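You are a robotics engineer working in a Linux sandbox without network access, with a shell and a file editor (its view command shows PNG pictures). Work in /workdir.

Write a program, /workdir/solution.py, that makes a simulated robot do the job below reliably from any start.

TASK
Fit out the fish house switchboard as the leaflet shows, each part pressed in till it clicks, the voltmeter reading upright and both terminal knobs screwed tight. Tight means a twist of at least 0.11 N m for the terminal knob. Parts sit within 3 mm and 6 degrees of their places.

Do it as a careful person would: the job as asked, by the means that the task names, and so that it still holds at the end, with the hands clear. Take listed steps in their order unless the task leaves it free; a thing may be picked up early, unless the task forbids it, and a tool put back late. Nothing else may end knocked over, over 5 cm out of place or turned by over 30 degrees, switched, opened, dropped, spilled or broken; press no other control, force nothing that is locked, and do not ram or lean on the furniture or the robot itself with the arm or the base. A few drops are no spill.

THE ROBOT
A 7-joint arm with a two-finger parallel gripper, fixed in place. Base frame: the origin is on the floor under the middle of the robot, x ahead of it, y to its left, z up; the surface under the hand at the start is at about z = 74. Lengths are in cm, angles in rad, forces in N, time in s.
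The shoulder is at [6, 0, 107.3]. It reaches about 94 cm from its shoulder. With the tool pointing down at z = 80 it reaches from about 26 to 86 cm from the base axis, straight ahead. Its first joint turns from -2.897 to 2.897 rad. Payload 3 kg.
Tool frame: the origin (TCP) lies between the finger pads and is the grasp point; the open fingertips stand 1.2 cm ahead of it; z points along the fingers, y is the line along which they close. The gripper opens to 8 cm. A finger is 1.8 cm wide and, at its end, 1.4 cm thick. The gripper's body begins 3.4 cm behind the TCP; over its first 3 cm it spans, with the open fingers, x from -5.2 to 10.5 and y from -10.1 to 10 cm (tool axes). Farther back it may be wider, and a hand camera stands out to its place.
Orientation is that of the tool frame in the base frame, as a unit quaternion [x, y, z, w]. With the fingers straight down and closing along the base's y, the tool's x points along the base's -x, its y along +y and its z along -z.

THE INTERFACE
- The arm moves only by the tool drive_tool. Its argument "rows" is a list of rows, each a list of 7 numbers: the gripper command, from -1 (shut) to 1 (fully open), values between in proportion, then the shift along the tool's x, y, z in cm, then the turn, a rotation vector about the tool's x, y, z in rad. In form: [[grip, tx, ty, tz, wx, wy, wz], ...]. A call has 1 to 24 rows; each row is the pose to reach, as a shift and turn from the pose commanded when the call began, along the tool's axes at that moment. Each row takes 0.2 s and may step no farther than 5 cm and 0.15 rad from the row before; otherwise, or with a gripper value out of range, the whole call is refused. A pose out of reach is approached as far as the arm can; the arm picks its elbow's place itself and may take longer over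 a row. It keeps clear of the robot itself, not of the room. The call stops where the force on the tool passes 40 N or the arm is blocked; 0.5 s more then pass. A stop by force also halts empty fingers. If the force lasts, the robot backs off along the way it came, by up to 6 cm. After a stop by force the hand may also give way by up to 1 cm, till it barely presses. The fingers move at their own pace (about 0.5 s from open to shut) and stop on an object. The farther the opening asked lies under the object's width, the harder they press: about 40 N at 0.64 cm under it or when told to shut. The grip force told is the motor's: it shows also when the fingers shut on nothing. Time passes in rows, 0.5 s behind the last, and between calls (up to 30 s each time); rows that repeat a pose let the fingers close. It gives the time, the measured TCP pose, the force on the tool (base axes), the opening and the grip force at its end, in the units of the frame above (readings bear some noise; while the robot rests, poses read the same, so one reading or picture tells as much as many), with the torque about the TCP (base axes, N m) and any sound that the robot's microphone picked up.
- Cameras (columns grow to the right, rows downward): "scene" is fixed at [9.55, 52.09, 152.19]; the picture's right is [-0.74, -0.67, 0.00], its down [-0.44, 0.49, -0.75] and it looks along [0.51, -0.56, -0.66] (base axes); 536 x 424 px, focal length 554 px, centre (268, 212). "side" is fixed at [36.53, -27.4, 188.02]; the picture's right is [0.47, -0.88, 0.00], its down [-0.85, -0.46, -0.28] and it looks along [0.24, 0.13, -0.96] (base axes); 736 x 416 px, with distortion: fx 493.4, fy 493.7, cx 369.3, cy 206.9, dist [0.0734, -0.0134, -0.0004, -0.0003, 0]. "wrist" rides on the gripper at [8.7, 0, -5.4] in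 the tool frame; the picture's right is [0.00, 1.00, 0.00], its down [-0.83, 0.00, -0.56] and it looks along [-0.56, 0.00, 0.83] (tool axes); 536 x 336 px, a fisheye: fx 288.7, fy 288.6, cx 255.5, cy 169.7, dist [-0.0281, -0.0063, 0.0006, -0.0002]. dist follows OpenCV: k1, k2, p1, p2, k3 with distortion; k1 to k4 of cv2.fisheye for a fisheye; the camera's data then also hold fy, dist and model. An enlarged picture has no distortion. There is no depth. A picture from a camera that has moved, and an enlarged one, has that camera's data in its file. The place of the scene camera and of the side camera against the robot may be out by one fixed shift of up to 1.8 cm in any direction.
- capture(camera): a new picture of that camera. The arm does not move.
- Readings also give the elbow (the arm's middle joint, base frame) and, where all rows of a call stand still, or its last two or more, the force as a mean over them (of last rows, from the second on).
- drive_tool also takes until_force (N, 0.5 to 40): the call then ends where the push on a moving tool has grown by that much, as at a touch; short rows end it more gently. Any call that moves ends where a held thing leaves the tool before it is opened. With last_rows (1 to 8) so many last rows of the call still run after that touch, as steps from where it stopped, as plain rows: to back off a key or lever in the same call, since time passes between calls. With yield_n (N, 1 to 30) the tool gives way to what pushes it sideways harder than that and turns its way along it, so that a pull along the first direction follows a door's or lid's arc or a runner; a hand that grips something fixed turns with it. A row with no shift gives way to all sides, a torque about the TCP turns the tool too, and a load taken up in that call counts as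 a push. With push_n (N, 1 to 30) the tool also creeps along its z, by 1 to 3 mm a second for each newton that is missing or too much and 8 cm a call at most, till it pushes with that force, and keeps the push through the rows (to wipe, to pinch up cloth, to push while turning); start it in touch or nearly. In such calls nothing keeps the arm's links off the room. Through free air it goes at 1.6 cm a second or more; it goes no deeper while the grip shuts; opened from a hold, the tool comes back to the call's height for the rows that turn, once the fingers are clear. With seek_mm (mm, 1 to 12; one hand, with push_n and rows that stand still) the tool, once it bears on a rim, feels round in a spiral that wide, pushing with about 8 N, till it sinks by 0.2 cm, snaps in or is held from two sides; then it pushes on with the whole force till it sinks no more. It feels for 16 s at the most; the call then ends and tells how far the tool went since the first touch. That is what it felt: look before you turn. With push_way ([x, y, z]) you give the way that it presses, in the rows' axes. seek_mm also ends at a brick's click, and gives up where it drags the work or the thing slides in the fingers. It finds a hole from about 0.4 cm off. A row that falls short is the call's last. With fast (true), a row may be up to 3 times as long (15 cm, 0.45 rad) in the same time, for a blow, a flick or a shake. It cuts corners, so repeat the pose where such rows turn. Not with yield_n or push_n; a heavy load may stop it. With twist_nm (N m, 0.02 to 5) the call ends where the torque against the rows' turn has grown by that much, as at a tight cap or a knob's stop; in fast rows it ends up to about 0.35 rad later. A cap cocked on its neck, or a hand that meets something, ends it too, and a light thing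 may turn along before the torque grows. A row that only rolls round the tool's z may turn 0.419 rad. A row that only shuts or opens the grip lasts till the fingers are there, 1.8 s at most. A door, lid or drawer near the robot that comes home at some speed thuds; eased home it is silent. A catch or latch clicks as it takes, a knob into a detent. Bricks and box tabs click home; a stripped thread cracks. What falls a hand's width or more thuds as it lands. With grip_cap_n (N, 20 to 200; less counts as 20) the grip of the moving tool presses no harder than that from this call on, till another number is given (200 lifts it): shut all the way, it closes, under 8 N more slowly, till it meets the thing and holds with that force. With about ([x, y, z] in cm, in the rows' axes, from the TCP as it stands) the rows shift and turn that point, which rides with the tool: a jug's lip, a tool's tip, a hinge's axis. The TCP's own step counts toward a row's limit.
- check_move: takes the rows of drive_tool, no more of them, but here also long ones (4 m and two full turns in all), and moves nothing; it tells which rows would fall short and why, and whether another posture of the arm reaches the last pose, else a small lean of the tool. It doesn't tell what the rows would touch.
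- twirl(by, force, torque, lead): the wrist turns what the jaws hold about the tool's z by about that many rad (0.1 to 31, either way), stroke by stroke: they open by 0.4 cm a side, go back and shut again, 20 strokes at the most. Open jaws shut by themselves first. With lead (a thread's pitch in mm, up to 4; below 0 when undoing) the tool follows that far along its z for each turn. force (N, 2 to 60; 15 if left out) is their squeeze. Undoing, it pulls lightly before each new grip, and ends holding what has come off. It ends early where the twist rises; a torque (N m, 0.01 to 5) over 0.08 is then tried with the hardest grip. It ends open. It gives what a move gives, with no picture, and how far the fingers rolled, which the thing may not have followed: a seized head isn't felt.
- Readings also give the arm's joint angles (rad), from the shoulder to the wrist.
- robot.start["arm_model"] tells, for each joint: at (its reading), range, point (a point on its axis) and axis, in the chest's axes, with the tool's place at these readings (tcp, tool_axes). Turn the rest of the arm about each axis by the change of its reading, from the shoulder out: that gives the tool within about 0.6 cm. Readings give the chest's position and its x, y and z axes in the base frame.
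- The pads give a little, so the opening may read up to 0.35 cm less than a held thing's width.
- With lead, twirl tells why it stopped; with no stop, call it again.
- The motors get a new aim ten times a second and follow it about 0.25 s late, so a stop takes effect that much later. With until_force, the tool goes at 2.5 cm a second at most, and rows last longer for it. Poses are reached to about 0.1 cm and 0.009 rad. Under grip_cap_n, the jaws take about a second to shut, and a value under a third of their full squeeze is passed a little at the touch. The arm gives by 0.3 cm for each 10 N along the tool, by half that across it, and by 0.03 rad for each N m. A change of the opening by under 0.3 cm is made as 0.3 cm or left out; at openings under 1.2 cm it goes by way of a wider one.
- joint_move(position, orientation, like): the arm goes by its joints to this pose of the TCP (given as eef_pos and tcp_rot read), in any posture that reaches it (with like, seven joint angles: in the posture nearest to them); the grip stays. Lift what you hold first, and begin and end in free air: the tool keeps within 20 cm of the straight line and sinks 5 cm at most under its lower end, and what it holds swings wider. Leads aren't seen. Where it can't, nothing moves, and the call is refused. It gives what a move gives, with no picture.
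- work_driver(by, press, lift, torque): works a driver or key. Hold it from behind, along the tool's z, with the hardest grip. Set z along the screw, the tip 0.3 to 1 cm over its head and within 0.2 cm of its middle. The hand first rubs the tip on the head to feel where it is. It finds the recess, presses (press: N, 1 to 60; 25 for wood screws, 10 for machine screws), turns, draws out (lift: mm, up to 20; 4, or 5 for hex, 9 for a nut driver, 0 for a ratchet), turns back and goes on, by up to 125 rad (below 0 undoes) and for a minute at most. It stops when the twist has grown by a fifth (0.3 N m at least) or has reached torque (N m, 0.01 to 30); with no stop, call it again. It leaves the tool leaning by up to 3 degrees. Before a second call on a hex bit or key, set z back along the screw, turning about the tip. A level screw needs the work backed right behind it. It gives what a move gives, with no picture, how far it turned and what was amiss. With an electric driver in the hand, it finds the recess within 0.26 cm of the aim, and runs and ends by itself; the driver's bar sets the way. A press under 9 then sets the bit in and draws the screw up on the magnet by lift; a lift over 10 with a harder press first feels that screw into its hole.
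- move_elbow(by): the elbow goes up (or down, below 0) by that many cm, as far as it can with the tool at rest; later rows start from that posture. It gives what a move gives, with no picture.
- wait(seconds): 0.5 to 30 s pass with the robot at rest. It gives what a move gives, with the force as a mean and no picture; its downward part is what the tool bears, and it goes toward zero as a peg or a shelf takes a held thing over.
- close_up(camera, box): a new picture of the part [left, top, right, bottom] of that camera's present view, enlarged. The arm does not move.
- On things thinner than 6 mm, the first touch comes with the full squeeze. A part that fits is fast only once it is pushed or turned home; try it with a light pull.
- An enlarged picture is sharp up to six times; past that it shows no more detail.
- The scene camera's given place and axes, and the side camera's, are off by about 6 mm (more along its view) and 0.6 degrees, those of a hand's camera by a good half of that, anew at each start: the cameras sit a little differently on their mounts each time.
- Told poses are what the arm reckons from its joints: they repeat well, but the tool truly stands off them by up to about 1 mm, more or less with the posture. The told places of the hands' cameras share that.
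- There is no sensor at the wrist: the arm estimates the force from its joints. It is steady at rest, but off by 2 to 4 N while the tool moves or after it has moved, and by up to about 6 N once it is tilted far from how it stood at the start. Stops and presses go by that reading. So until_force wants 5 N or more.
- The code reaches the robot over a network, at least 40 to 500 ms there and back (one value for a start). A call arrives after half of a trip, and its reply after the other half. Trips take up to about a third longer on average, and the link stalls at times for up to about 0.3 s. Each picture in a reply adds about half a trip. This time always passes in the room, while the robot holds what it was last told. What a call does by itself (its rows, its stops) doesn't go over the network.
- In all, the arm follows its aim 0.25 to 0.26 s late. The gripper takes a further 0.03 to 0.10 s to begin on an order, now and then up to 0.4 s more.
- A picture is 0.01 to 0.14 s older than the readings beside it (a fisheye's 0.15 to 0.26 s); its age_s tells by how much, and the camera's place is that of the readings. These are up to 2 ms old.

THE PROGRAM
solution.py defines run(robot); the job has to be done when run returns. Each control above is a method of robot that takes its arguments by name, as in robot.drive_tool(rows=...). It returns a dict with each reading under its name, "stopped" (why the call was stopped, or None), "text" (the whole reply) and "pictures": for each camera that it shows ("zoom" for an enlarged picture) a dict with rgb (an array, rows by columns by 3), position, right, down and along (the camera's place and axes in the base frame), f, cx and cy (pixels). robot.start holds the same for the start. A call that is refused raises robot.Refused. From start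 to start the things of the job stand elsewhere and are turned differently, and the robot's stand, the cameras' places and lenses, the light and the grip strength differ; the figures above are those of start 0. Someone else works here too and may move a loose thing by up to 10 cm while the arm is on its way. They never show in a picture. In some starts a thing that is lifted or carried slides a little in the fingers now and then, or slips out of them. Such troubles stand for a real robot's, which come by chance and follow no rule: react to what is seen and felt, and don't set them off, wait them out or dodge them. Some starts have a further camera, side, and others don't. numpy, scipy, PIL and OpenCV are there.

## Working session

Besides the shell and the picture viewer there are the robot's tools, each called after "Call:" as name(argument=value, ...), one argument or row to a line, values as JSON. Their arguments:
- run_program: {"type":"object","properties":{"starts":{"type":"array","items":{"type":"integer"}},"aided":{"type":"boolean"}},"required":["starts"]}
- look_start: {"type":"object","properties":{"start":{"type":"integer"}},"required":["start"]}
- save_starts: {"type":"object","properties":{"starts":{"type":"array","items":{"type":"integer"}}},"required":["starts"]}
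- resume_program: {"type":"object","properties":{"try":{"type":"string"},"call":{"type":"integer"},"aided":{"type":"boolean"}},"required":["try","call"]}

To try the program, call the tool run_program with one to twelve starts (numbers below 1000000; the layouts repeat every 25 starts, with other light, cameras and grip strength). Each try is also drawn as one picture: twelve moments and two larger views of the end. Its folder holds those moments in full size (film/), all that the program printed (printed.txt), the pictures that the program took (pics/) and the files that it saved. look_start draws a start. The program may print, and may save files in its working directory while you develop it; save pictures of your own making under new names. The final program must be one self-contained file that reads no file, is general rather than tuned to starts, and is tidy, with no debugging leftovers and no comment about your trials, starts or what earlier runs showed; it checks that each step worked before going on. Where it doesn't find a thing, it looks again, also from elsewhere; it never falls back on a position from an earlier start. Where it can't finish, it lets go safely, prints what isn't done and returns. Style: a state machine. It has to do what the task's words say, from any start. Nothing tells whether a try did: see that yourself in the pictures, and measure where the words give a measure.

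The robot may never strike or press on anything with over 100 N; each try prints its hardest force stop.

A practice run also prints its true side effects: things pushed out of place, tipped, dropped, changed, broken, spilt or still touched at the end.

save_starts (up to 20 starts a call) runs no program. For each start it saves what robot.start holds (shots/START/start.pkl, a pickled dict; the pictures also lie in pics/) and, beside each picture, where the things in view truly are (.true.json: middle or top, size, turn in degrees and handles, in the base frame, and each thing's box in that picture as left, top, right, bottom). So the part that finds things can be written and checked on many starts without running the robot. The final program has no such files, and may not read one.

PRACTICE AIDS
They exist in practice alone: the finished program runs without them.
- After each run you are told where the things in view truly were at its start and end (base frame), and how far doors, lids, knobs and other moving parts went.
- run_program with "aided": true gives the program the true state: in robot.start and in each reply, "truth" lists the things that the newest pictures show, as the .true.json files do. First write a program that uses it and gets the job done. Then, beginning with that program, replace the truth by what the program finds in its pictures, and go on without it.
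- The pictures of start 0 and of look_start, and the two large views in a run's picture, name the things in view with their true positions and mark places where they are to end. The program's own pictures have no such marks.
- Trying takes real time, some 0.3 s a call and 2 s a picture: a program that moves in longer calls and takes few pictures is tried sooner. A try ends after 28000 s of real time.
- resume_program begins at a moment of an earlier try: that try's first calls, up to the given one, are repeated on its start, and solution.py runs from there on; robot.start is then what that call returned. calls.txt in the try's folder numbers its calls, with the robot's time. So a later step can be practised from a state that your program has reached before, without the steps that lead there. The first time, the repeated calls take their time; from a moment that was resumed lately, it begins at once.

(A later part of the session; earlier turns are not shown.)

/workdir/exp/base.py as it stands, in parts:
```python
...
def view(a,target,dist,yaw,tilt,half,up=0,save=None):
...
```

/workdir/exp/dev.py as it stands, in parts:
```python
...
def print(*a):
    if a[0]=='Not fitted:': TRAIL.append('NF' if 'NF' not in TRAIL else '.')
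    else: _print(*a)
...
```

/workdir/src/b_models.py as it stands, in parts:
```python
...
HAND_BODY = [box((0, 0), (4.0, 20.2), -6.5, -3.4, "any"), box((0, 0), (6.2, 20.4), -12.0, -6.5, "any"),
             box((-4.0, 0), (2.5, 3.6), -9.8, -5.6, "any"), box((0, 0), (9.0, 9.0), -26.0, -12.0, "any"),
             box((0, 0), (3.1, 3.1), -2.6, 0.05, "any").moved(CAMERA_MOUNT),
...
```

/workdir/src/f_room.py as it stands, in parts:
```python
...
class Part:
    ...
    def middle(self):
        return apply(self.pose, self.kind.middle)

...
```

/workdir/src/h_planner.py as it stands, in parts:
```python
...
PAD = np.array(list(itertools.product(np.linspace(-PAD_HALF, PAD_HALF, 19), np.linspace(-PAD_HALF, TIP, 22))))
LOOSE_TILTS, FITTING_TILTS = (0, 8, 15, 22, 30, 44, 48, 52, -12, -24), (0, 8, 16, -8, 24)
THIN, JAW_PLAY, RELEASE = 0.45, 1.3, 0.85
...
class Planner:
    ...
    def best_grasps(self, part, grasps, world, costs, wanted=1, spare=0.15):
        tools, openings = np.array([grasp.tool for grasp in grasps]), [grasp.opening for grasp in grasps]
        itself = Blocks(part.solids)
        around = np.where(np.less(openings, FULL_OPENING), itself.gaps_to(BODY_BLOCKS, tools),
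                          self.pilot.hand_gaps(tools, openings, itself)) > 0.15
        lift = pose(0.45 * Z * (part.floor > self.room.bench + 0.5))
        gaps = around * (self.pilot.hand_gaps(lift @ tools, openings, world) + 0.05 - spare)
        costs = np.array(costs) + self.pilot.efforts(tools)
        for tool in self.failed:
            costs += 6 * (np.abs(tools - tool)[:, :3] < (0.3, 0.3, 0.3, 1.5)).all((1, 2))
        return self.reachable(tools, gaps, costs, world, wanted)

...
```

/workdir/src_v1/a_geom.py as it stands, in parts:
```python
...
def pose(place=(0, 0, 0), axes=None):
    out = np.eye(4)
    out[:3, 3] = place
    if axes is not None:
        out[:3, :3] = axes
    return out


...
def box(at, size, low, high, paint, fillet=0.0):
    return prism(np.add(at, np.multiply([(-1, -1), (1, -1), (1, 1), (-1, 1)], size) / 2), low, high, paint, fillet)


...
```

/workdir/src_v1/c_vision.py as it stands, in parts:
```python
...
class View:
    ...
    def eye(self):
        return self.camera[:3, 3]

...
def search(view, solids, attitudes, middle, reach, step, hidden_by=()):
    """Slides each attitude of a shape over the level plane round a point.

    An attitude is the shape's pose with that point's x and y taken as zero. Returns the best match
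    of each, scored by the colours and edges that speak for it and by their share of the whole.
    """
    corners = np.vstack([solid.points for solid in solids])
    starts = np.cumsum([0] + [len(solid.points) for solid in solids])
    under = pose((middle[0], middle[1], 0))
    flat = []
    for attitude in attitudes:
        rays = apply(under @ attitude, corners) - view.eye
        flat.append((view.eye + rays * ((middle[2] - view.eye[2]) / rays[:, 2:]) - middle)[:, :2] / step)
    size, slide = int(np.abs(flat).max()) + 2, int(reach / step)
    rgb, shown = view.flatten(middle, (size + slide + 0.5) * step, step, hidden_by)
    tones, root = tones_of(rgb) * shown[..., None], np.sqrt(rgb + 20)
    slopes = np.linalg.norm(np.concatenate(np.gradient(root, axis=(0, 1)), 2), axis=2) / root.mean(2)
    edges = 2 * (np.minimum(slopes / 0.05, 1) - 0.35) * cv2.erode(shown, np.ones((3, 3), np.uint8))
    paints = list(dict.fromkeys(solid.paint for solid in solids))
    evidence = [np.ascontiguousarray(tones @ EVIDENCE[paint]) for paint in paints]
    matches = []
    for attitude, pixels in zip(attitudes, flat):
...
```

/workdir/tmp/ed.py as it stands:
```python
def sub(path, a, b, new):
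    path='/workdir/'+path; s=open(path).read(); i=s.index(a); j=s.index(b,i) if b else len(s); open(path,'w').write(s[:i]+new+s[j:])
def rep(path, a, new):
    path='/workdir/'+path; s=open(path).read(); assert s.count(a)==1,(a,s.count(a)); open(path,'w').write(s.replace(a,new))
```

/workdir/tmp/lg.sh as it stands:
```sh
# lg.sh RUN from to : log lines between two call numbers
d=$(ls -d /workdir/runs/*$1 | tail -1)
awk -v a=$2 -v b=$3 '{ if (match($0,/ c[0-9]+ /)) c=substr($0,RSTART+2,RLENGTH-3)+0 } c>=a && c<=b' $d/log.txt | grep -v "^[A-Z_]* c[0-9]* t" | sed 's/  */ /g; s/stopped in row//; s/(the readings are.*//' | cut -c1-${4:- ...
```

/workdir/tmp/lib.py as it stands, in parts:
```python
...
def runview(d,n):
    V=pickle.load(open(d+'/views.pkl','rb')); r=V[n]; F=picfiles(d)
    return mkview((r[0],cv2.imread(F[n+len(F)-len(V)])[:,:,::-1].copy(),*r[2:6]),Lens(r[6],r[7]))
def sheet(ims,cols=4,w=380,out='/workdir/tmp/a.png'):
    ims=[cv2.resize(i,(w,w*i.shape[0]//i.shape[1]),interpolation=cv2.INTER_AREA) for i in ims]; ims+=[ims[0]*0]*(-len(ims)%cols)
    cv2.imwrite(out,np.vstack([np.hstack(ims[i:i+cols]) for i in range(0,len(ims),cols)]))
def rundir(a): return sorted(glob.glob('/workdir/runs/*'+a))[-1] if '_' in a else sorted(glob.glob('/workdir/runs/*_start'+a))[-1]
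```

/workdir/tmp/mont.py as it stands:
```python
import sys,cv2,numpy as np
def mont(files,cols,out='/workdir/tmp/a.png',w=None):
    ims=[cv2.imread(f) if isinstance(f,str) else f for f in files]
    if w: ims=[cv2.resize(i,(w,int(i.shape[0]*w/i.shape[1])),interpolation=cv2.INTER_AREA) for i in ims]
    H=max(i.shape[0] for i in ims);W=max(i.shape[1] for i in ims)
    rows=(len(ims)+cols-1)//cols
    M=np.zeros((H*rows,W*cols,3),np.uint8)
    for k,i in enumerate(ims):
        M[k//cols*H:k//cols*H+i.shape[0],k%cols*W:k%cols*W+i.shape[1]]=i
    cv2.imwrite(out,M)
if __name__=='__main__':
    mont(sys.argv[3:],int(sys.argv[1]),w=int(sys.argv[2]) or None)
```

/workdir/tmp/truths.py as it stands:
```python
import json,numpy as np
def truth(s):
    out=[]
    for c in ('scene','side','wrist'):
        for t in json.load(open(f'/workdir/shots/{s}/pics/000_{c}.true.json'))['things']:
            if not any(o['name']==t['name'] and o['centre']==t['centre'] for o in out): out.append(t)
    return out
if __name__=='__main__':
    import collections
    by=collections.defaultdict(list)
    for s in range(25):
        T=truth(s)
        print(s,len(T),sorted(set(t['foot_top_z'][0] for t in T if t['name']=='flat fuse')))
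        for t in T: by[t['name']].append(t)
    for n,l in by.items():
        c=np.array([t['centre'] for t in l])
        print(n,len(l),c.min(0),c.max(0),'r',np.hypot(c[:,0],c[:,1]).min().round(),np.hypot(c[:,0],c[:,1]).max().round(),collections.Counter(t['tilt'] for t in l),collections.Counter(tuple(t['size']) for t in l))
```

Call:
run_program(
  starts=[0],
)

```text
start 0: the program ran to its end; ended at 116 s after 104 calls; force stops 0; side effects: none; picture: runs/032_start0/film.png
truly, at the start (base frame, cm): flat fuse middle [78.1, -4.2, 74.2], turned -166.0 degrees; flat fuse middle [48.3, -33.3, 74.2], turned 114.0 degrees; flat fuse middle [45.8, -25.9, 74.2], turned 135.0 degrees; flat fuse middle [60.9, -29.1, 74.2], turned -113.0 degrees; flat fuse middle [36.9, -34.1, 74.2], turned 130.0 degrees; flat fuse middle [43.3, -31.7, 74.2], turned 55.0 degrees; fuse cover middle [75.9, -32.7, 75.2], turned -67.0 degrees; cube relay middle [46.9, 8.7, 75.4], turned -149.0 degrees; cube relay middle [78.0, 18.3, 75.4], turned 0.0 degrees; rocker switch middle [46.2, -0.1, 75.2], turned -107.0 degrees; rocker switch middle [68.6, 14.0, 75.2], turned 137.0 degrees; rocker switch middle [51.8, -26.7, 75.2], turned 37.0 degrees; voltmeter middle [79.3, 3.4, 75.8], turned 41.0 degrees; usb charger middle [59.8, 25.5, 75.8], turned -153.0 degrees; power outlet middle [59.8, 5.4, 75.8], turned -8.0 degrees; dome lamp middle [87.9, 25.1, 75.7], turned -157.0 degrees
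truly, at the end (base frame, cm): flat fuse middle [78.1, -4.2, 74.2], turned -166.0 degrees; flat fuse middle [48.3, -33.3, 74.2], turned 114.0 degrees; flat fuse middle [45.8, -25.9, 74.2], turned 135.0 degrees; flat fuse middle [60.9, -29.1, 74.2], turned -113.0 degrees; flat fuse middle [36.9, -34.1, 74.2], turned 130.0 degrees; flat fuse middle [43.3, -31.7, 74.2], turned 55.0 degrees; fuse cover middle [75.9, -32.7, 75.2], turned -67.0 degrees; cube relay middle [46.9, 8.7, 75.4], turned -149.0 degrees; cube relay middle [78.0, 18.3, 75.4], turned 0.0 degrees; rocker switch middle [46.2, -0.1, 75.2], turned -107.0 degrees; rocker switch middle [68.6, 14.0, 75.2], turned 137.0 degrees; rocker switch middle [51.8, -26.7, 75.2], turned 37.0 degrees; voltmeter middle [79.3, 3.4, 75.8], turned 41.0 degrees; usb charger middle [59.8, 25.5, 75.8], turned -153.0 degrees; power outlet middle [59.8, 5.4, 75.8], turned -8.0 degrees; dome lamp middle [87.9, 25.1, 75.7], turned -157.0 degrees
52 0 True over model 0.01 lows [ 1.91  2.93  0.71  5.2  11.03  9.28  0.01  1.18  0.01  1.17] F [-2.1 -3.5 15. ] M [-0.06  0.27  0.02] up in tool [ 0.79 -0.   -0.61] h 1.46
58 0 True over model 0.35 lows [ 2.04  2.84  0.56  4.72 11.35  9.15  0.41  1.45  0.42  1.45] F [-0.3 -5.2 16.9] M [0.72 0.62 0.21] up in tool [ 0.83  0.   -0.55] h 1.83
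64 0 True over model 0.28 lows [ 2.33  2.79  0.47  4.09 11.9   9.02  1.19  2.02  1.19  2.03] F [-1.2 -4.8 14.7] M [0.6  0.61 0.03] up in tool [ 0.89  0.   -0.46] h 2.54
70 0 True over model 0.21 lows [ 2.58  2.67  0.34  3.34 12.3   8.74  1.96  2.57  1.96  2.57] F [-2.8 -3.9 12. ] M [0.45 0.4  0.17] up in tool [ 0.93 -0.   -0.36] h 3.23
66 10 True over model 0.25 lows [ 0.96  1.25  0.39  3.27 11.9   8.92  1.74  2.6   1.49  2.02] F [-1.3 -3.9 11.9] M [0.49 0.35 0.44] up in tool [ 0.89 -0.17 -0.42] h 3.04
66 -10 True over model 0.26 lows [ 0.92  1.22  0.4   3.27 11.9   8.93  1.49  2.02  1.75  2.61] F [-2.  -5.4 10.8] M [ 0.58  0.35 -0.02] up in tool [ 0.89  0.17 -0.42] h 3.05
66 18 True over model -0.39 lows [-0.29 -0.02  0.33  2.73 11.5   8.7   1.89  2.82  1.45  1.78] F [-0.9 -5.8 12.7] M [0.33 0.49 0.18] up in tool [ 0.86 -0.3  -0.4 ] h 3.15
66 -18 True over model -0.37 lows [-0.31 -0.04  0.34  2.72 11.5   8.7   1.46  1.79  1.91  2.84] F [-1.5 -3.2 11.8] M [0.56 0.35 0.1 ] up in tool [ 0.86  0.31 -0.4 ] h 3.17
```

```bash
cd /workdir/tmp && cat > e.py <<'E'
from ed import sub, rep
rep('src/b_models.py','box((-4.0, 0), (2.5, 3.6), -9.8, -5.6, "any")','box((-4.0, 0), (2.5, 3.6), -9.8, -4.6, "any")')
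rep('src/h_planner.py','(0, 8, 15, 22, 30, 44, 48, 52, -12, -24)','(0, 8, 15, 22, 30, 44, 47, 50, 53, -12, -24)')
rep('src/h_planner.py','''            costs += 6 * (np.abs(tools - tool)[:, :3] < (0.3, 0.3, 0.3, 1.5)).all((1, 2))
''','''            unlike = (np.abs(tools - tool)[:, :3] / (1, 1, 1, 5)).max((1, 2))
            costs += 6 * (unlike < 0.3) + 6 * (unlike < 0.05)
''')
rep('src/c_vision.py','''        flat.append((view.eye + rays * ((middle[2] - view.eye[2]) / rays[:, 2:]) - middle)[:, :2] / step)
''','''        spots = view.eye + rays * ((middle[2] - view.eye[2]) / np.minimum(rays[:, 2:], -1e-3)) - middle
        flat.append(np.clip(spots[:, :2], -farthest, farthest) / step)
''')
rep('src/c_vision.py','''    under = pose((middle[0], middle[1], 0))
''','''    under, farthest = pose((middle[0], middle[1], 0)), 3 * np.linalg.norm(corners, axis=1).max()
''')
E
python e.py; cd ..; sh tmp/lg.sh 029_start4 105 185 170
```

```text
 c105 t191 swing at [ 43.7 -50.84 83.37] err [-0.02 0.01 -0.02] q [-0.9 0.6 -0. 1.9 0.5 0.6 1.5] dq 0.03 w 1.09 
 c106 t192 rows 1 at [ 43.73 -50.84 81.46] err [0.01 0.01 0.07] 0.2 F [1.1 0.5 0.1] w 1.09 
 c107 t195 rows 6u at [ 43.7 -50.82 75.77] err [-0.02 0.03 -0.02] 0.1 F [1.4 0. 0.8] w 1.09 
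 c108 t197 rows 3 at [ 43.72 -50.84 75.5 ] err [-0. 0.01 0.26] 0.1 F [0.4 2.4 4.9] w 1.09 
 c109 t198 rows 1 at [ 43.72 -50.85 75.5 ] err [ 0. -0.01 0. ] 0.1 F [1. 0.8 0.8] w 1.09 
 c110 t199 rows 1 at [ 43.72 -50.85 75.5 ] err [ 0. -0.01 0. ] 0.1 F [1. 1. 0.7] w 3.78 
 c111 t200 rows 1 at [ 43.72 -50.83 78.22] err [ 0. 0.01 -0.01] 0.1 F [2.3 2.5 0.9] w 3.78 
 >> 1 yellow fuse [ 43.78 -50.82 74.16] sl89 y-54 -> rack [ 37.28 -42.9 75.69] tilt -24 width 1.88
 c112 t203 rows 1 at [ 43.72 -50.83 82.24] err [0. 0.01 0.01] 0.1 F [1.4 1. 1.5] w 3.19 
 c113 t210 swing at [ 44.23 -51.34 82.19] err [ 0.04 0.04 -0.04] q [-1. 0.8 0. 1.4 -0. 1.3 -3.1] dq 0.03 w 3.19 
 c114 t212 rows 1 at [ 44.14 -51.39 80.61] err [-0.05 -0.01 0.04] 0.2 F [1.5 1.3 0.7] w 3.19 
 c116 look v36 [ 43.78 -50.82 74.16] 2.8596323032349593
 recognise at [ 43.78 -50.82 74.16] -> yellow fuse [ 44.21 -50.35 74.14] sl89 y-76
 look_again yellow fuse [ 43.78 -50.82 74.16] sl89 y-54 -> yellow fuse [ 44.21 -50.35 74.14] sl89 y-76 0.98
 >> 1 yellow fuse [ 44.21 -50.35 74.14] sl89 y-76 -> rack [ 37.28 -42.9 75.69] tilt -24 width 1.88
 c117 t219 swing at [ 44.37 -51.03 80.61] err [-0.01 -0.01 0.04] q [-1. 0.8 0. 1.4 0.1 1.2 -2.8] dq 0.02 w 3.19 
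 c119 look v37 [ 44.21 -50.35 74.14] 2.8596323032349593
 look_again yellow fuse [ 44.21 -50.35 74.14] sl89 y-76 -> yellow fuse [ 44.24 -50.35 74.14] sl89 y-76 0.99
 c120 t223 rows 1 at [ 44.37 -51.02 80.6 ] err [-0.04 0. 0.03] 0.2 F [1.3 0.2 0.1] w 3.19 
 c121 t226 rows 5u at [ 44.41 -50.99 75.58] err [ 0. 0.03 -0.04] 0.2 F [ 1.8 -1.7 2.6] w 3.19 
 c122 t227 rows 2 at [ 44.38 -50.97 75.39] err [-0.03 0.05 0.22] 0.2 F [0.2 0.2 6.8] w 3.17 
 c123 t228 rows 1 at [ 44.38 -50.97 75.4 ] err [-0.03 0.05 -0.01] 0.2 F [ 1.5 -1.4 2.6] w 3.19 
 c124 t229 rows 1 at [ 44.38 -50.97 75.4 ] err [-0.03 0.05 -0.01] 0.2 F [ 1.8 -1.6 2.2] w 1.78 
 c125 t231 rows 2 at [ 44.41 -51.02 81.28] err [ 0. 0. -0.] 0.2 F [ 2.4 0.7 -2.1] w 1.78 
 c126 t232 rows 2 at [ 44.39 -50.95 86.28] err [-0.02 0.07 -0.01] 0.2 F [ 0. -0.2 -0.4] w 1.78 
 c127 t238 swing at [ 38.12 -43.8 86.34] err [-0.02 -0.04 0.05] q [-0.9 1.1 -0. 1. -0.1 2.2 -0.1] dq 0.03 w 1.78 
 c128 t239 rows 2 at [ 38.14 -43.77 79.33] err [-0. -0.01 0.04] 0.2 F [ 1.4 -0.2 0.6] w 1.78 
 c130 look v38 [ 37.28 -42.9 75.69] 7
 in hand [ 0.01 -0. 0.07] [ 0.01 0.14 -0.01] 1.00
 rack fit [-0.18 0.18 0. ] 0.07 0.46 len 49 [ 35.82 -41.44 75.69]
 c131 t244 rows 7 at [ 38.17 -43.76 77.05] err [0.03 0. 0.26] 0.2 F [-0.2 3.4 10.1] w 1.78 M [ 0.03 -0.01 0.27] 
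 probe -> True [-0.02 0.02 0.41]
 c132 t245 rows 1 at [ 38.18 -43.77 77.05] err [ 0.01 -0.01 0. ] 0.2 F [1.1 1.9 2.4] w 1.78 
 c133 t246 rows 1 at [ 38.18 -43.77 77.06] err [ 0.01 -0.01 0.01] 0.2 F [1.3 1.9 1.7] w 3.19 
 c134 t248 rows 1 at [ 38.12 -43.73 79.77] err [-0.05 0.03 -0.01] 0.2 F [ 1.4 0.3 -0.1] w 3.19 
 >> 1 yellow fuse [ 37.28 -42.9 75.98] sl0 y-135 -> board [ 53.74 -36.1 79.52] tilt -0 width 0.48
 c135 t250 rows 1 at [ 38.15 -43.76 83.8 ] err [-0.02 0. 0.02] 0.2 F [1.1 0. 0.9] w 1.78 
 c136 t254 swing at [ 37.31 -42.86 83.79] err [0.03 0.04 0.01] q [-0.9 0.3 -0. 2.3 0. 0.5 1.4] dq 0.04 w 1.78 
 c137 t255 rows 1 at [ 37.33 -42.92 80.3 ] err [ 0.05 -0.02 -0.01] 0.2 F [2. 0. 1.4] w 1.78 
 c139 look v39 [ 37.28 -42.9 75.98] 2.8596323032349593
 look_again yellow fuse [ 37.28 -42.9 75.98] sl0 y-135 -> yellow fuse [ 37.29 -42.82 75.98] sl0 y-135 1.00
 c140 t258 rows 1 at [ 37.26 -42.78 80.32] err [-0.02 0.04 0. ] 0.4 F [1.6 0.4 1.3] w 1.78 
 c141 t260 rows 4u at [ 37.29 -42.83 77.05] err [ 0.01 -0.01 -0.04] 0.4 F [0.7 0.2 2. ] w 1.78 
 c142 t262 rows 1 at [ 37.28 -42.85 77.07] err [-0. -0.03 -0.02] 0.4 F [ 0.1 -0.6 1.9] w 0.42 
 c143 t263 rows 2 at [ 37.24 -42.81 81.78] err [-0.04 0.01 -0.04] 0.5 F [ 2.1 -1.5 2.1] w 0.42 
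 c144 t264 rows 1 at [ 37.25 -42.79 85.81] err [-0.03 0.03 -0.01] 0.4 F [2.1 0.3 0.8] w 0.4 
 c145 t267 swing at [ 53.59 -36.24 85.84] err [-0.14 -0.12 0.02] q [-0.6 0.5 -0. 2. 0. 0.7 1.7] dq 0.02 w 0.4 
 c146 t268 rows 1 at [ 53.71 -36.1 83.59] err [-0.02 0.02 0.04] 0.1 F [ 1.5 -0.3 0.6] w 0.4 
 c148 look v40 [ 53.74 -36.09 81.34] 3.3596323032349593
 in hand [ 0.02 -0.01 0.08] [ 0.02 -0.22 -0.01] 0.49
 c149 t272 rows 1 at [ 53.72 -36.1 86.08] err [-0.01 0.02 0.03] 0.1 F [ 1.4 1.1 -0.1] w 0.4 
 c150 t273 rows 1 at [ 53.68 -36.08 88.52] err [-0.05 0.04 -0.03] 0.1 F [ 4. 0.7 -0.3] w 0.4 
 c151 t275 swing at [ 52.3 -48.04 81.79] err [ 0.05 -0.03 -0.03] q [-0.8 0.7 -0. 1.7 0. 0.7 1.5] dq 0.04 w 0.0 the held thing left the tool; the commanded pose is now the
 c152 t277 rows 1 at [ 52.3 -48.02 81.78] err [ 0. 0.02 -0.01] 0.0 F [1.4 2.2 0.2] w 8.0 
 c153 t279 swing at [ 48.27 -52.03 95.53] err [ 0.05 -0.06 0. ] q [-1. 0.5 -0. 1.6 0.5 1.1 1.1] dq 0.02 w 8.0 
 c155 look v41
 c156 look v42 [ 62.86 -53.6 74.91] 4.533932956850429
 recognise at [ 62.86 -53.6 74.91] -> None
 c157 look v43 [ 52.63 -48.6 74.91] 3
 recognise at [ 52.63 -48.6 74.91] -> yellow fuse [ 52.57 -48.49 74.15] sl89 y-44
 >> 1 yellow fuse [ 52.57 -48.49 74.15] sl89 y-44 -> rack [ 37.28 -42.9 75.69] tilt -24 width 1.88
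 c158 t287 rows 1 at [ 48.27 -52.03 95.55] err [ 0.05 -0.06 0.02] 0.3 F [2.8 0.7 0.9] w 3.21 
 c159 t294 swing at [ 53.07 -48.97 82.56] err [ 0.01 0. -0.01] q [-0.8 1. 0. 1.1 -0. 1.5 -3.2] dq 0.03 w 3.21 
 c160 t295 rows 1 at [ 53.12 -49. 80.62] err [ 0.06 -0.03 0.05] 0.2 F [0.9 0.9 0.4] w 3.21 
 c162 look v44 [ 52.57 -48.49 74.15] 2.8596323032349593
 look_again yellow fuse [ 52.57 -48.49 74.15] sl89 y-44 -> yellow fuse [ 52.64 -48.52 74.14] sl89 y-45 0.94
 c163 t298 rows 1 at [ 53.11 -48.99 80.6 ] err [-0.02 0.02 0.03] 0.1 F [ 0.9 1.1 -0.6] w 3.21 
 c164 t301 rows 5u at [ 53.13 -49. 75.62] err [0. 0.01 0. ] 0.1 F [ 3.8 -0.1 0.6] w 3.21 
 c165 t303 rows 2 at [ 53.09 -48.99 75.39] err [-0.04 0.02 0.22] 0.1 F [1.5 2.1 4.5] w 3.21 
 c166 t304 rows 1 at [ 53.09 -48.99 75.39] err [-0.04 0.02 -0.02] 0.1 F [3. 0.6 0.9] w 3.21 
 c167 t305 rows 1 at [ 53.09 -48.99 75.39] err [-0.04 0.02 -0.02] 0.2 F [3.3 0.2 0.3] w 1.78 
 c168 t307 rows 2 at [ 53.12 -49.01 81.23] err [-0.01 -0. -0.05] 0.2 F [ 3.5 -0.6 -0.5] w 1.78 
 c169 t308 rows 2 at [ 53.12 -49.03 86.28] err [-0.01 -0.02 -0.02] 0.2 F [ 1.1 0.6 -2.1] w 1.78 
 c170 t314 swing at [ 38.12 -43.75 86.32] err [-0.02 0. 0.02] q [-0.9 1.1 -0. 1. -0.1 2.2 -0.1] dq 0.03 w 1.78 
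 c171 t316 rows 2 at [ 38.14 -43.76 79.36] err [ 0. -0.01 0.06] 0.1 F [ 1. -0.7 2.5] w 1.78 
 c173 look v45 [ 37.28 -42.9 75.69] 7
 in hand [-1.57 0. 0.93] [-0.01 2.24 0.01] 0.67
 rack fit [-0.17 0.18 0. ] 0.06 0.44 len 47 [ 35.84 -41.44 75.69]
 c174 t319 rows 1 at [ 38.12 -43.79 83.25] err [-0.02 -0.04 0.02] 0.1 F [ 3.6 0.1 -0.2] w 1.78 
 c175 t320 rows 1 at [ 38.14 -43.8 85.79] err [ 0. -0.05 0.06] 0.1 F [1.7 1.6 1. ] w 1.78 
 c176 t326 swing at [ 42.71 -49.74 85.57] err [ 0.01 -0.03 0.02] q [-0.9 0.7 0. 1.5 -0.1 1.3 -3.2] dq 0.02 w 1.78 
 c177 t328 rows 1 at [ 42.74 -49.76 81.55] err [ 0.04 -0.05 -0. ] 0.4 F [-0.5 -0.6 -0.9] w 1.78 
 c178 t331 rows 6u at [ 42.76 -49.75 75.97] err [ 0.06 -0.04 0.05] 0.4 F [-0.2 0.7 2.8] w 1.78 
 c179 t332 rows 3 at [ 42.78 -49.76 75.45] err [ 0.08 -0.05 0.08] 0.4 F [1.1 1.7 2.6] w 1.78 
 c180 t334 rows 3 at [ 42.81 -49.82 75.38] err [ 0.11 -0.11 0.56] 0.1 F [ 0. 2.8 14.6] w 1.78 M [0.06 0.02 0.03] 
 c181 t335 rows 1 at [ 42.81 -49.81 75.38] err [0. 0.01 0. ] 0.2 F [0.7 1.4 2.4] w 1.78 
 c182 t337 rows 1 at [ 42.82 -49.81 75.38] err [0.01 0.01 0. ] 0.2 F [0.8 1.2 1.5] w 3.19 
 c183 t338 rows 1 at [ 42.78 -49.83 78.06] err [-0.03 -0.01 -0.05] 0.2 F [ 1.3 -0.5 -0.5] w 3.19 
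 c184 t340 rows 1 at [ 42.8 -49.81 80.14] err [-0.01 0.01 0.03] 0.2 F [ 1.5 1.4 -0.5] w 7.98 
 c185 t343 swing at [ 36.7 -37.23 95.57] err [0.02 0.03 0.04] q [-0.9 -0.1 -0. 2.6 -0.7 0.3 -1.9] dq 0.02 w 7.98 
```

```bash
cd /workdir && grep -n "in hand\|rack fit\|>>" runs/029_start4/log.txt | cut -c1-150 | tail -22; grep -B1 "in hand" runs/029_start4/log.txt | grep look | cut -c1-30 | tr '\n' ' '; grep -B3 -A3 "PUT_BACK" runs/029_start2/log.txt | cut -c1-150 | head -12;  cat tmp/pv.py
```

```text
137:  >> 1 yellow fuse [ 42.23 -34.28  74.15] sl89 y-24 -> bench [ 43.61 -50.59  74.15] tilt 15 width None
162:  >> 1 yellow fuse [ 43.78 -50.82  74.16] sl89 y-54 -> rack [ 37.28 -42.9   75.69] tilt -24 width 1.88
171:  >> 1 yellow fuse [ 44.21 -50.35  74.14] sl89 y-76 -> rack [ 37.28 -42.9   75.69] tilt -24 width 1.88
189:    in hand [ 0.01 -0.    0.07] [ 0.01  0.14 -0.01] 1.00
190:    rack fit [-0.18  0.18  0.  ] 0.07 0.46 len 49 [ 35.82 -41.44  75.69]
197:  >> 1 yellow fuse [ 37.28 -42.9   75.98] sl0 y-135 -> board [ 53.74 -36.1   79.52] tilt -0 width 0.48
215:    in hand [ 0.02 -0.01  0.08] [ 0.02 -0.22 -0.01] 0.49
232:  >> 1 yellow fuse [ 52.57 -48.49  74.15] sl89 y-44 -> rack [ 37.28 -42.9   75.69] tilt -24 width 1.88
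252:    in hand [-1.57  0.    0.93] [-0.01  2.24  0.01] 0.67
253:    rack fit [-0.17  0.18  0.  ] 0.06 0.44 len 47 [ 35.84 -41.44  75.69]
272:    rack fit [-0.04  0.09  0.  ] 0.07 0.89 len 62 [ 35.97 -41.53  75.69]
277:  >> 1 yellow fuse [ 42.32 -49.31  74.14] sl89 y-44 -> rack [ 37.24 -42.81  75.69] tilt -24 width 1.88
296:    in hand [ 0.01 -0.    0.05] [ 0.01  0.28 -0.01] 1.00
297:    rack fit [-0.1   0.05 -0.01] 0.02 0.46 len 50 [ 35.87 -41.48  75.68]
304:  >> 1 yellow fuse [ 37.24 -42.81  75.98] sl0 y-135 -> board [ 53.74 -36.1   79.52] tilt -0 width 0.48
322:    in hand [ 0.03 -0.02  0.12] [ 0.03 -0.1  -0.03] 0.48
335:  >> 1 yellow fuse [ 52.27 -48.    74.84] sl0 y-135 -> board [ 53.74 -36.1   79.52] tilt -0 width 0.48
344:  >> 1 yellow fuse [ 52.01 -47.67  74.15] sl89 y135 -> bench [ 49.71 -56.56  74.13] tilt 8 width None
366:  >> 1 yellow fuse [ 49.43 -56.48  74.13] sl89 y165 -> rack [ 37.24 -42.81  75.69] tilt -24 width 1.88
386:    in hand [-1.27 -0.    0.67] [ 0.02  2.22 -0.01] 0.61
387:    rack fit [-0.13  0.07 -0.  ] -0.05 0.45 len 47 [ 35.83 -41.46  75.69]
407:    rack fit [-0.01 -0.01 -0.01] -0.05 0.88 len 61 [ 35.96 -41.55  75.69]
   c67 look v32 [ 34.74 -40.35    c85 look v34 [ 55.5  -34.33    c130 look v38 [ 37.28 -42.9    c148 look v40 [ 53.74 -36.0    c173 look v45 [ 37.28 -42.9    c204 look v50 [ 37.24 -42.8    c222 look v52 [ 53.74 -36.0    c267 look v56 [ 37.24 -42.8 ALIGN c295 t415 cpu46
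   c297 look v54 [65.89  7.36 81.37] 3.3596323032349593
    in hand [0.02 0.01 0.1 ] [-0.01  0.08  0.01] 0.36
PUT_BACK c297 t416 cpu46
   c298 t418 rows 1 at [65.88  7.29 86.11] err [-0.01 -0.01 -0.05] 0.2 F [-0.2 -0.4 -0.6] w 0.41  
CARRY c298 t418 cpu46
   c299 t418 rows 1 at [65.88  7.27 88.64] err [-0.01 -0.03 -0.02] 0.2 F [ 0.2 -1.  -1.5] w 0.41  
from lib import *
d=rundir(sys.argv[1]); ims=[]
for n in map(int,sys.argv[2:]):
    im=runview(d,n).raw[:,:,::-1].copy(); cv2.putText(im,str(n),(5,30),0,1,(0,255,255),2); ims.append(im)
sheet(ims,min(4,len(ims)),380 if len(ims)>2 else 536)
```

```bash
cd /workdir/tmp && cat > t1.py <<'E'
from lib import *
d=rundir('029_start4'); ims=[runview(d,n).raw[:,:,::-1].copy() for n in (34,40,52,38,45,56)]
d=rundir('029_start2'); ims+=[runview(d,54).raw[:,:,::-1].copy()]
sheet(ims,4,400)
E
python t1.py; grep -h "in hand" ../runs/029_*/log.txt | awk '{print $NF}' | sort -n | awk '{a[int($1*10)]++} END{for(k=0;k<=10;k++) print k/10,a[k]}' | tr '\n' ';'
```

```text
0 ;0.1 ;0.2 ;0.3 1;0.4 2;0.5 2;0.6 7;0.7 8;0.8 21;0.9 111;1 51;
```

View /workdir/tmp/a.png

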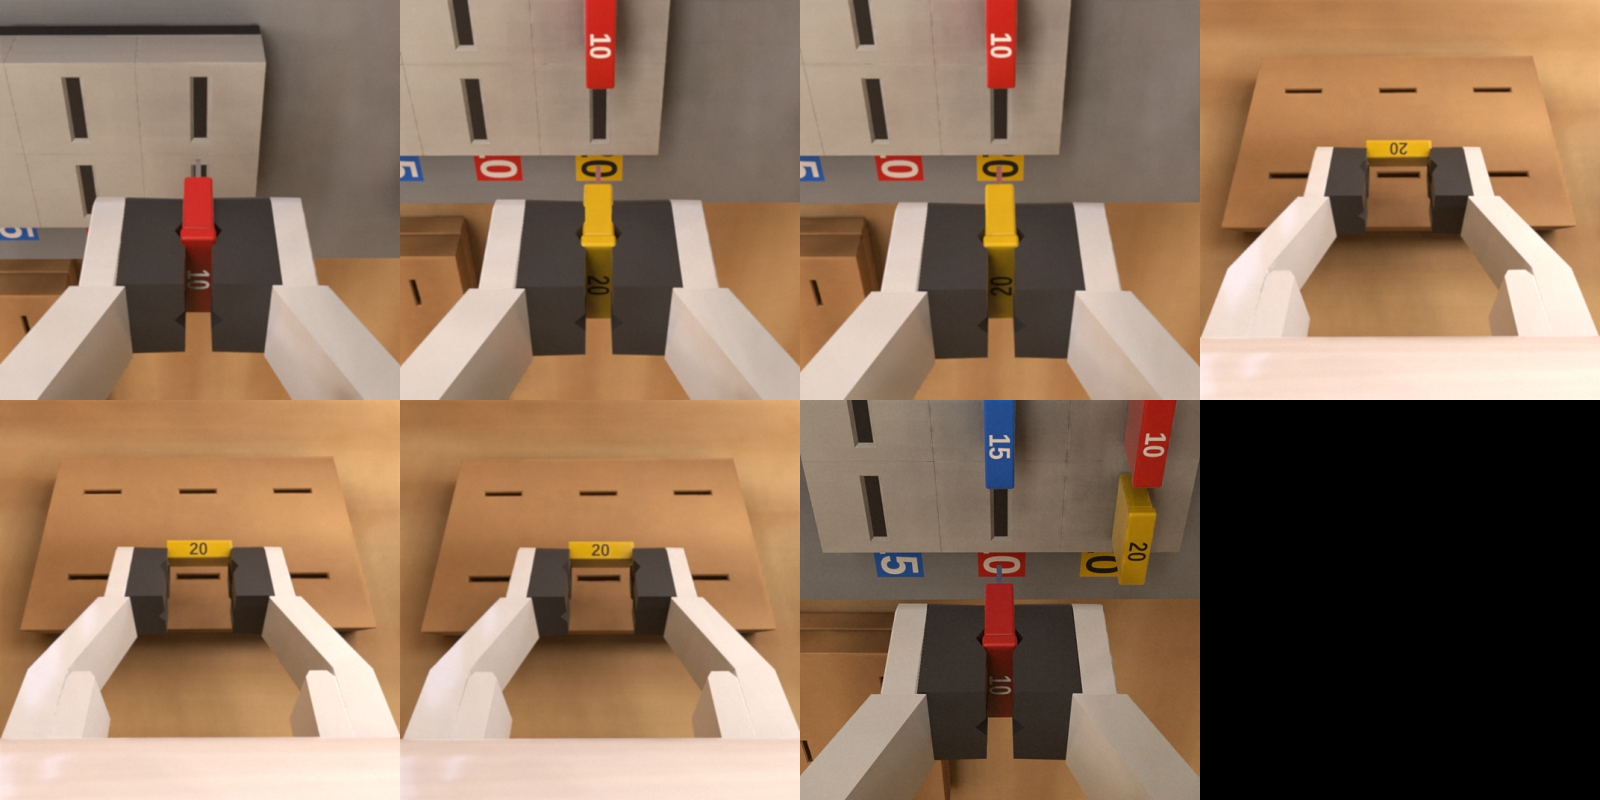

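```bash
cd /workdir/tmp && cat > t1.py <<'E'
import re,glob,numpy as np
for f in sorted(glob.glob('/workdir/runs/029_*/log.txt')):
    L=open(f).read().split('\n'); last=''
    for i,l in enumerate(L):
        if '>>' in l: last=l
        if 'in hand' in l:
            x=[float(a) for a in re.findall(r'-?\d+\.\d*',l)]
            if np.linalg.norm(x[:3])>0.25 or x[6]<0.75: print(f.split('/')[3][4:],L[i-1].split()[0],L[i-1].split()[2],re.sub(r'\[.*?\]','',last)[5:62],x)
print([float(l.split(' len')[0].split()[-1]) for f in sorted(glob.glob('/workdir/runs/029_*/log.txt')) for l in open(f) if 'rack fit' in l and float(l.split(' len')[0].split()[-1])<0.7])
E
python t1.py; for r in 3:343 6:318; do sh ../tmp/lg.sh 029_start${r%:*} $((${r#*:}-26)) ${r#*:} 130 2>/dev/null; done | head -5; cd ..; sh tmp/lg.sh 029_start3 322 343 130; sh tmp/lg.sh 029_start6 295 300 130
```

```text
start0 c191 v45 2 blue fuse  sl89 y-65 -> rack  tilt 52 width 1.88 [0.17, 0.01, 0.28, -0.04, 0.48, 0.03, 0.97]
start13 c156 v48 1 yellow fuse  sl89 y-94 -> rack  tilt -24 width 1.88 [-1.28, -0.0, 0.57, 0.01, 1.58, -0.01, 0.96]
start13 c808 v102 15 green rocker  sl0 y-119 -> board  tilt 0 width 2.44 [0.07, -0.02, 0.44, -0.02, 0.27, -0.05, 0.91]
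start2 c297 v54 3 red fuse  sl0 y-90 -> board  tilt 0 width 0.48 [0.02, 0.01, 0.1, -0.01, 0.08, 0.01, 0.36]
start20 c121 v35 1 yellow fuse  sl89 y-70 -> rack  tilt -24 width 1.88 [-1.57, 0.0, 0.89, -0.02, 1.3, 0.01, 0.61]
start20 c138 v37 1 yellow fuse  sl0 y-90 -> board  tilt 0 width 0.48 [0.03, -0.02, 0.17, 0.04, -0.53, -0.03, 0.55]
start20 c265 v53 3 red fuse  sl0 y-90 -> board  tilt 0 width 0.48 [0.02, -0.03, 0.03, 0.04, -0.42, -0.04, 0.73]
start3 c106 v36 0 red fuse  sl0 y-90 -> board  tilt -0 width 0.48 [-0.02, -0.02, -0.01, 0.03, 0.81, -0.03, 0.68]
start3 c303 v54 4 yellow fuse  sl0 y-90 -> board  tilt 0 width 0.48 [0.03, -0.02, 0.04, 0.04, 0.13, -0.04, 0.58]
start3 c391 v63 5 blue fuse  sl0 y-90 -> board  tilt -0 width 0.48 [0.01, 0.0, -0.0, -0.0, -0.3, 0.02, 0.61]
start4 c148 v40 1 yellow fuse  sl0 y-135 -> board  tilt -0 width 0.48 [0.02, -0.01, 0.08, 0.02, -0.22, -0.01, 0.49]
start4 c173 v45 1 yellow fuse  sl89 y-44 -> rack  tilt -24 width 1.88 [-1.57, 0.0, 0.93, -0.01, 2.24, 0.01, 0.67]
start4 c222 v52 1 yellow fuse  sl0 y-135 -> board  tilt -0 width 0.48 [0.03, -0.02, 0.12, 0.03, -0.1, -0.03, 0.48]
start4 c267 v56 1 yellow fuse  sl89 y165 -> rack  tilt -24 width 1.88 [-1.27, -0.0, 0.67, 0.02, 2.22, -0.01, 0.61]
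start5 c143 v38 1 yellow fuse  sl0 y-90 -> board  tilt 0 width 0.48 [-0.02, -0.02, 0.01, 0.02, 0.02, -0.03, 0.67]
start5 c242 v47 3 red fuse  sl0 y-90 -> board  tilt 0 width 0.48 [-0.02, 0.01, 0.02, -0.01, 0.5, 0.01, 0.65]
start5 c377 v59 6 fuse cover  sl0 y84 -> board  tilt 0 width 5.66 [-0.0, -0.04, 0.07, 0.37, 0.83, 0.16, 0.72]
start6 c263 v50 3 red fuse  sl89 y-9 -> rack  tilt -24 width 1.88 [-0.68, -0.0, 0.13, 0.02, 2.81, -0.01, 0.96]
start6 c303 v54 3 red fuse  sl89 y-151 -> rack  tilt -24 width 1.88 [-0.35, -0.0, -0.09, 0.04, -1.22, -0.03, 0.88]
start6 c348 v58 3 red fuse  sl90 y-150 -> rack  tilt -24 width 1.88 [-0.99, -0.0, 0.38, 0.0, 3.58, -0.0, 0.93]
start6 c393 v65 3 red fuse  sl89 y-121 -> rack  tilt -24 width 1.88 [-0.68, -0.0, 0.14, 0.01, 3.35, -0.01, 0.97]
start6 c1100 v126 16 blue rocker  sl0 y-12 -> board  tilt 0 width 2.44 [0.19, 0.03, 0.19, -0.03, -0.84, 0.07, 0.89]
[0.58, 0.6, 0.62, 0.6, 0.69, 0.66, 0.54, 0.68, 0.65, 0.62, 0.63, 0.66, 0.69, 0.64, 0.64, 0.69, 0.47, 0.44, 0.45, 0.66, 0.46, 0.44, 0.46, 0.45, 0.56, 0.46, 0.62]
 c317 t517 rows 5u at [ 58.56 -24.23 75.51] err [ 0.03 -0.03 0.05] 0.2 F [-1.1 0.1 0.4] w 3.19 
 c318 t519 rows 2 at [ 58.55 -24.26 75.29] err [ 0.02 -0.06 0.28] 0.2 F [-2.3 0.6 5.7] w 3.19 
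 c319 t520 rows 1 at [ 58.54 -24.26 75.29] err [ 0.01 -0.06 -0.02] 0.2 F [-0.9 0.5 0.6] w 3.19 
 c320 t521 rows 1 at [ 58.54 -24.26 75.29] err [ 0.01 -0.06 -0.02] 0.2 F [-0.8 0.5 0.2] w 1.79 
 c321 t522 rows 2 at [ 58.48 -24.21 81.12] err [-0.05 -0.01 -0. ] 0.2 F [-0.5 -0.5 0.5] w 1.79 
 c322 t524 swing at [ 63.69 -23.01 81.07] err [-0.04 0.05 -0.05] q [-0.4 0.6 -0. 1.9 0. 0.6 -0.2] dq 0.01 w 1.79 
 c323 t528 rows 6u at [ 63.73 -23.05 75.44] err [-0. 0.01 -0.03] 0.2 F [0.7 0.3 1. ] w 1.79 
 c324 t529 rows 3 at [ 63.79 -23.05 75.27] err [0.06 0.01 0.35] 0.1 F [-0.9 1.1 6. ] w 1.79 
 c325 t530 rows 1 at [ 63.8 -23.06 75.28] err [ 0.01 -0.01 0.01] 0.2 F [0.4 0.5 1. ] w 1.79 
 c326 t532 rows 1 at [ 63.8 -23.05 75.28] err [0.01 0. 0.01] 0.2 F [0.6 0.7 0.9] w 3.19 
 c327 t533 rows 1 at [ 63.76 -23.04 77.98] err [-0.03 0.01 -0.02] 0.1 F [ 1.1 -0.1 -0.6] w 3.19 
 >> 5 blue fuse [ 63.04 -22.94 74.21] sl89 y-10 -> rack [ 56.76 -18.17 75.8 ] tilt -24 width 1.88
 c328 t534 rows 1 at [ 63.79 -23.08 82.05] err [ 0. -0.03 0.05] 0.1 F [-0.5 0.6 -0.1] w 3.19 
 c329 t539 swing at [ 63.71 -23.12 81.95] err [-0.01 -0.06 -0.05] q [-0.4 0.8 0. 1.5 -0.1 1.3 -3.3] dq 0.04 w 3.19 
 c330 t540 rows 1 at [ 63.74 -23.09 80.7 ] err [ 0.02 -0.03 0.02] 0.2 F [1.1 0.2 1.9] w 3.19 
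 c332 look v56 [ 63.04 -22.94 74.21] 2.8596323032349593
 look_again blue fuse [ 63.04 -22.94 74.21] sl89 y-10 -> blue fuse [ 63.07 -22.83 74.21] sl89 y-11 0.90
 c333 t543 rows 1 at [ 63.77 -23.02 80.67] err [ 0.02 -0.06 -0.01] 0.2 F [1.1 0.4 1.5] w 3.19 
 c334 t546 rows 5u at [ 63.74 -22.99 75.69] err [-0.01 -0.03 0. ] 0.2 F [1. 0.2 1.9] w 3.19 
 c335 t548 rows 2 at [ 63.73 -22.98 75.52] err [-0.02 -0.02 0.28] 0.3 F [-2.3 0.9 9.8] w 3.19 M [ 0.54 0.19 -0.03] 
 c336 t549 rows 1 at [ 63.73 -22.98 75.52] err [-0.02 -0.02 -0.02] 0.3 F [ 1. -0.2 2.8] w 3.19 
 c337 t550 rows 1 at [ 63.73 -22.98 75.53] err [-0.02 -0.02 -0.01] 0.3 F [ 1. -0.1 2.6] w 1.79 
 c338 t551 rows 2 at [ 63.77 -22.91 81.34] err [ 0.02 0.05 -0.04] 0.2 F [0.4 1.3 1.6] w 1.79 
 c339 t553 rows 2 at [ 63.71 -22.99 86.41] err [-0.04 -0.03 -0.02] 0.2 F [0.9 0. 0. ] w 1.79 
 c340 t559 swing at [ 57.98 -18.19 86.4 ] err [-0.01 -0.02 -0.03] q [-0.2 1.1 -0. 1. -0.2 2.2 -0.3] dq 0.03 w 1.79 
 c341 t560 rows 2 at [ 57.99 -18.11 79.4 ] err [ 0. 0.06 -0.03] 0.2 F [1.1 1.1 1.7] w 1.79 
 c343 look v57 [ 56.76 -18.17 75.8 ] 7
 in hand [ 0.02 -0. 0.11] [ 0. 0.72 -0. ] 1.00
 rack fit [-0.09 -0. -0. ] -1.42 0.44 len 34 [ 54.87 -13.97 75.79]
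 c295 t490 rows 1 at [ 66.56 -24.55 75.5 ] err [ 0.03 -0.01 -0.01] 0.2 F [0.1 1.8 0.9] w 3.19 
 c296 t491 rows 1 at [ 66.57 -24.54 75.5 ] err [ 0.04 -0. -0.01] 0.2 F [0.2 2. 0.9] w 1.78 
 c297 t493 rows 2 at [ 66.5 -24.51 81.25] err [-0.03 0.03 0.01] 0.1 F [-1.3 2. 0.6] w 1.8 
 c298 t494 rows 1 at [ 66.49 -24.53 83.27] err [-0.04 0.01 0.01] 0.2 F [-0.6 1.6 0.6] w 1.78 
 c299 t496 swing at [ 62.42 -23.89 83.26] err [-0.01 0.01 -0. ] q [-0.5 0.8 0. 1.5 0.2 1.4 -1. ] dq 0.00 w 1.78 
 c300 t499 swing at [ 58.33 -23.28 83.27] err [ 0. -0.01 0.01] q [-0.3 1.3 -0. 0.8 -0.3 2.2 -0.3] dq 0.02 w 1.78 
```

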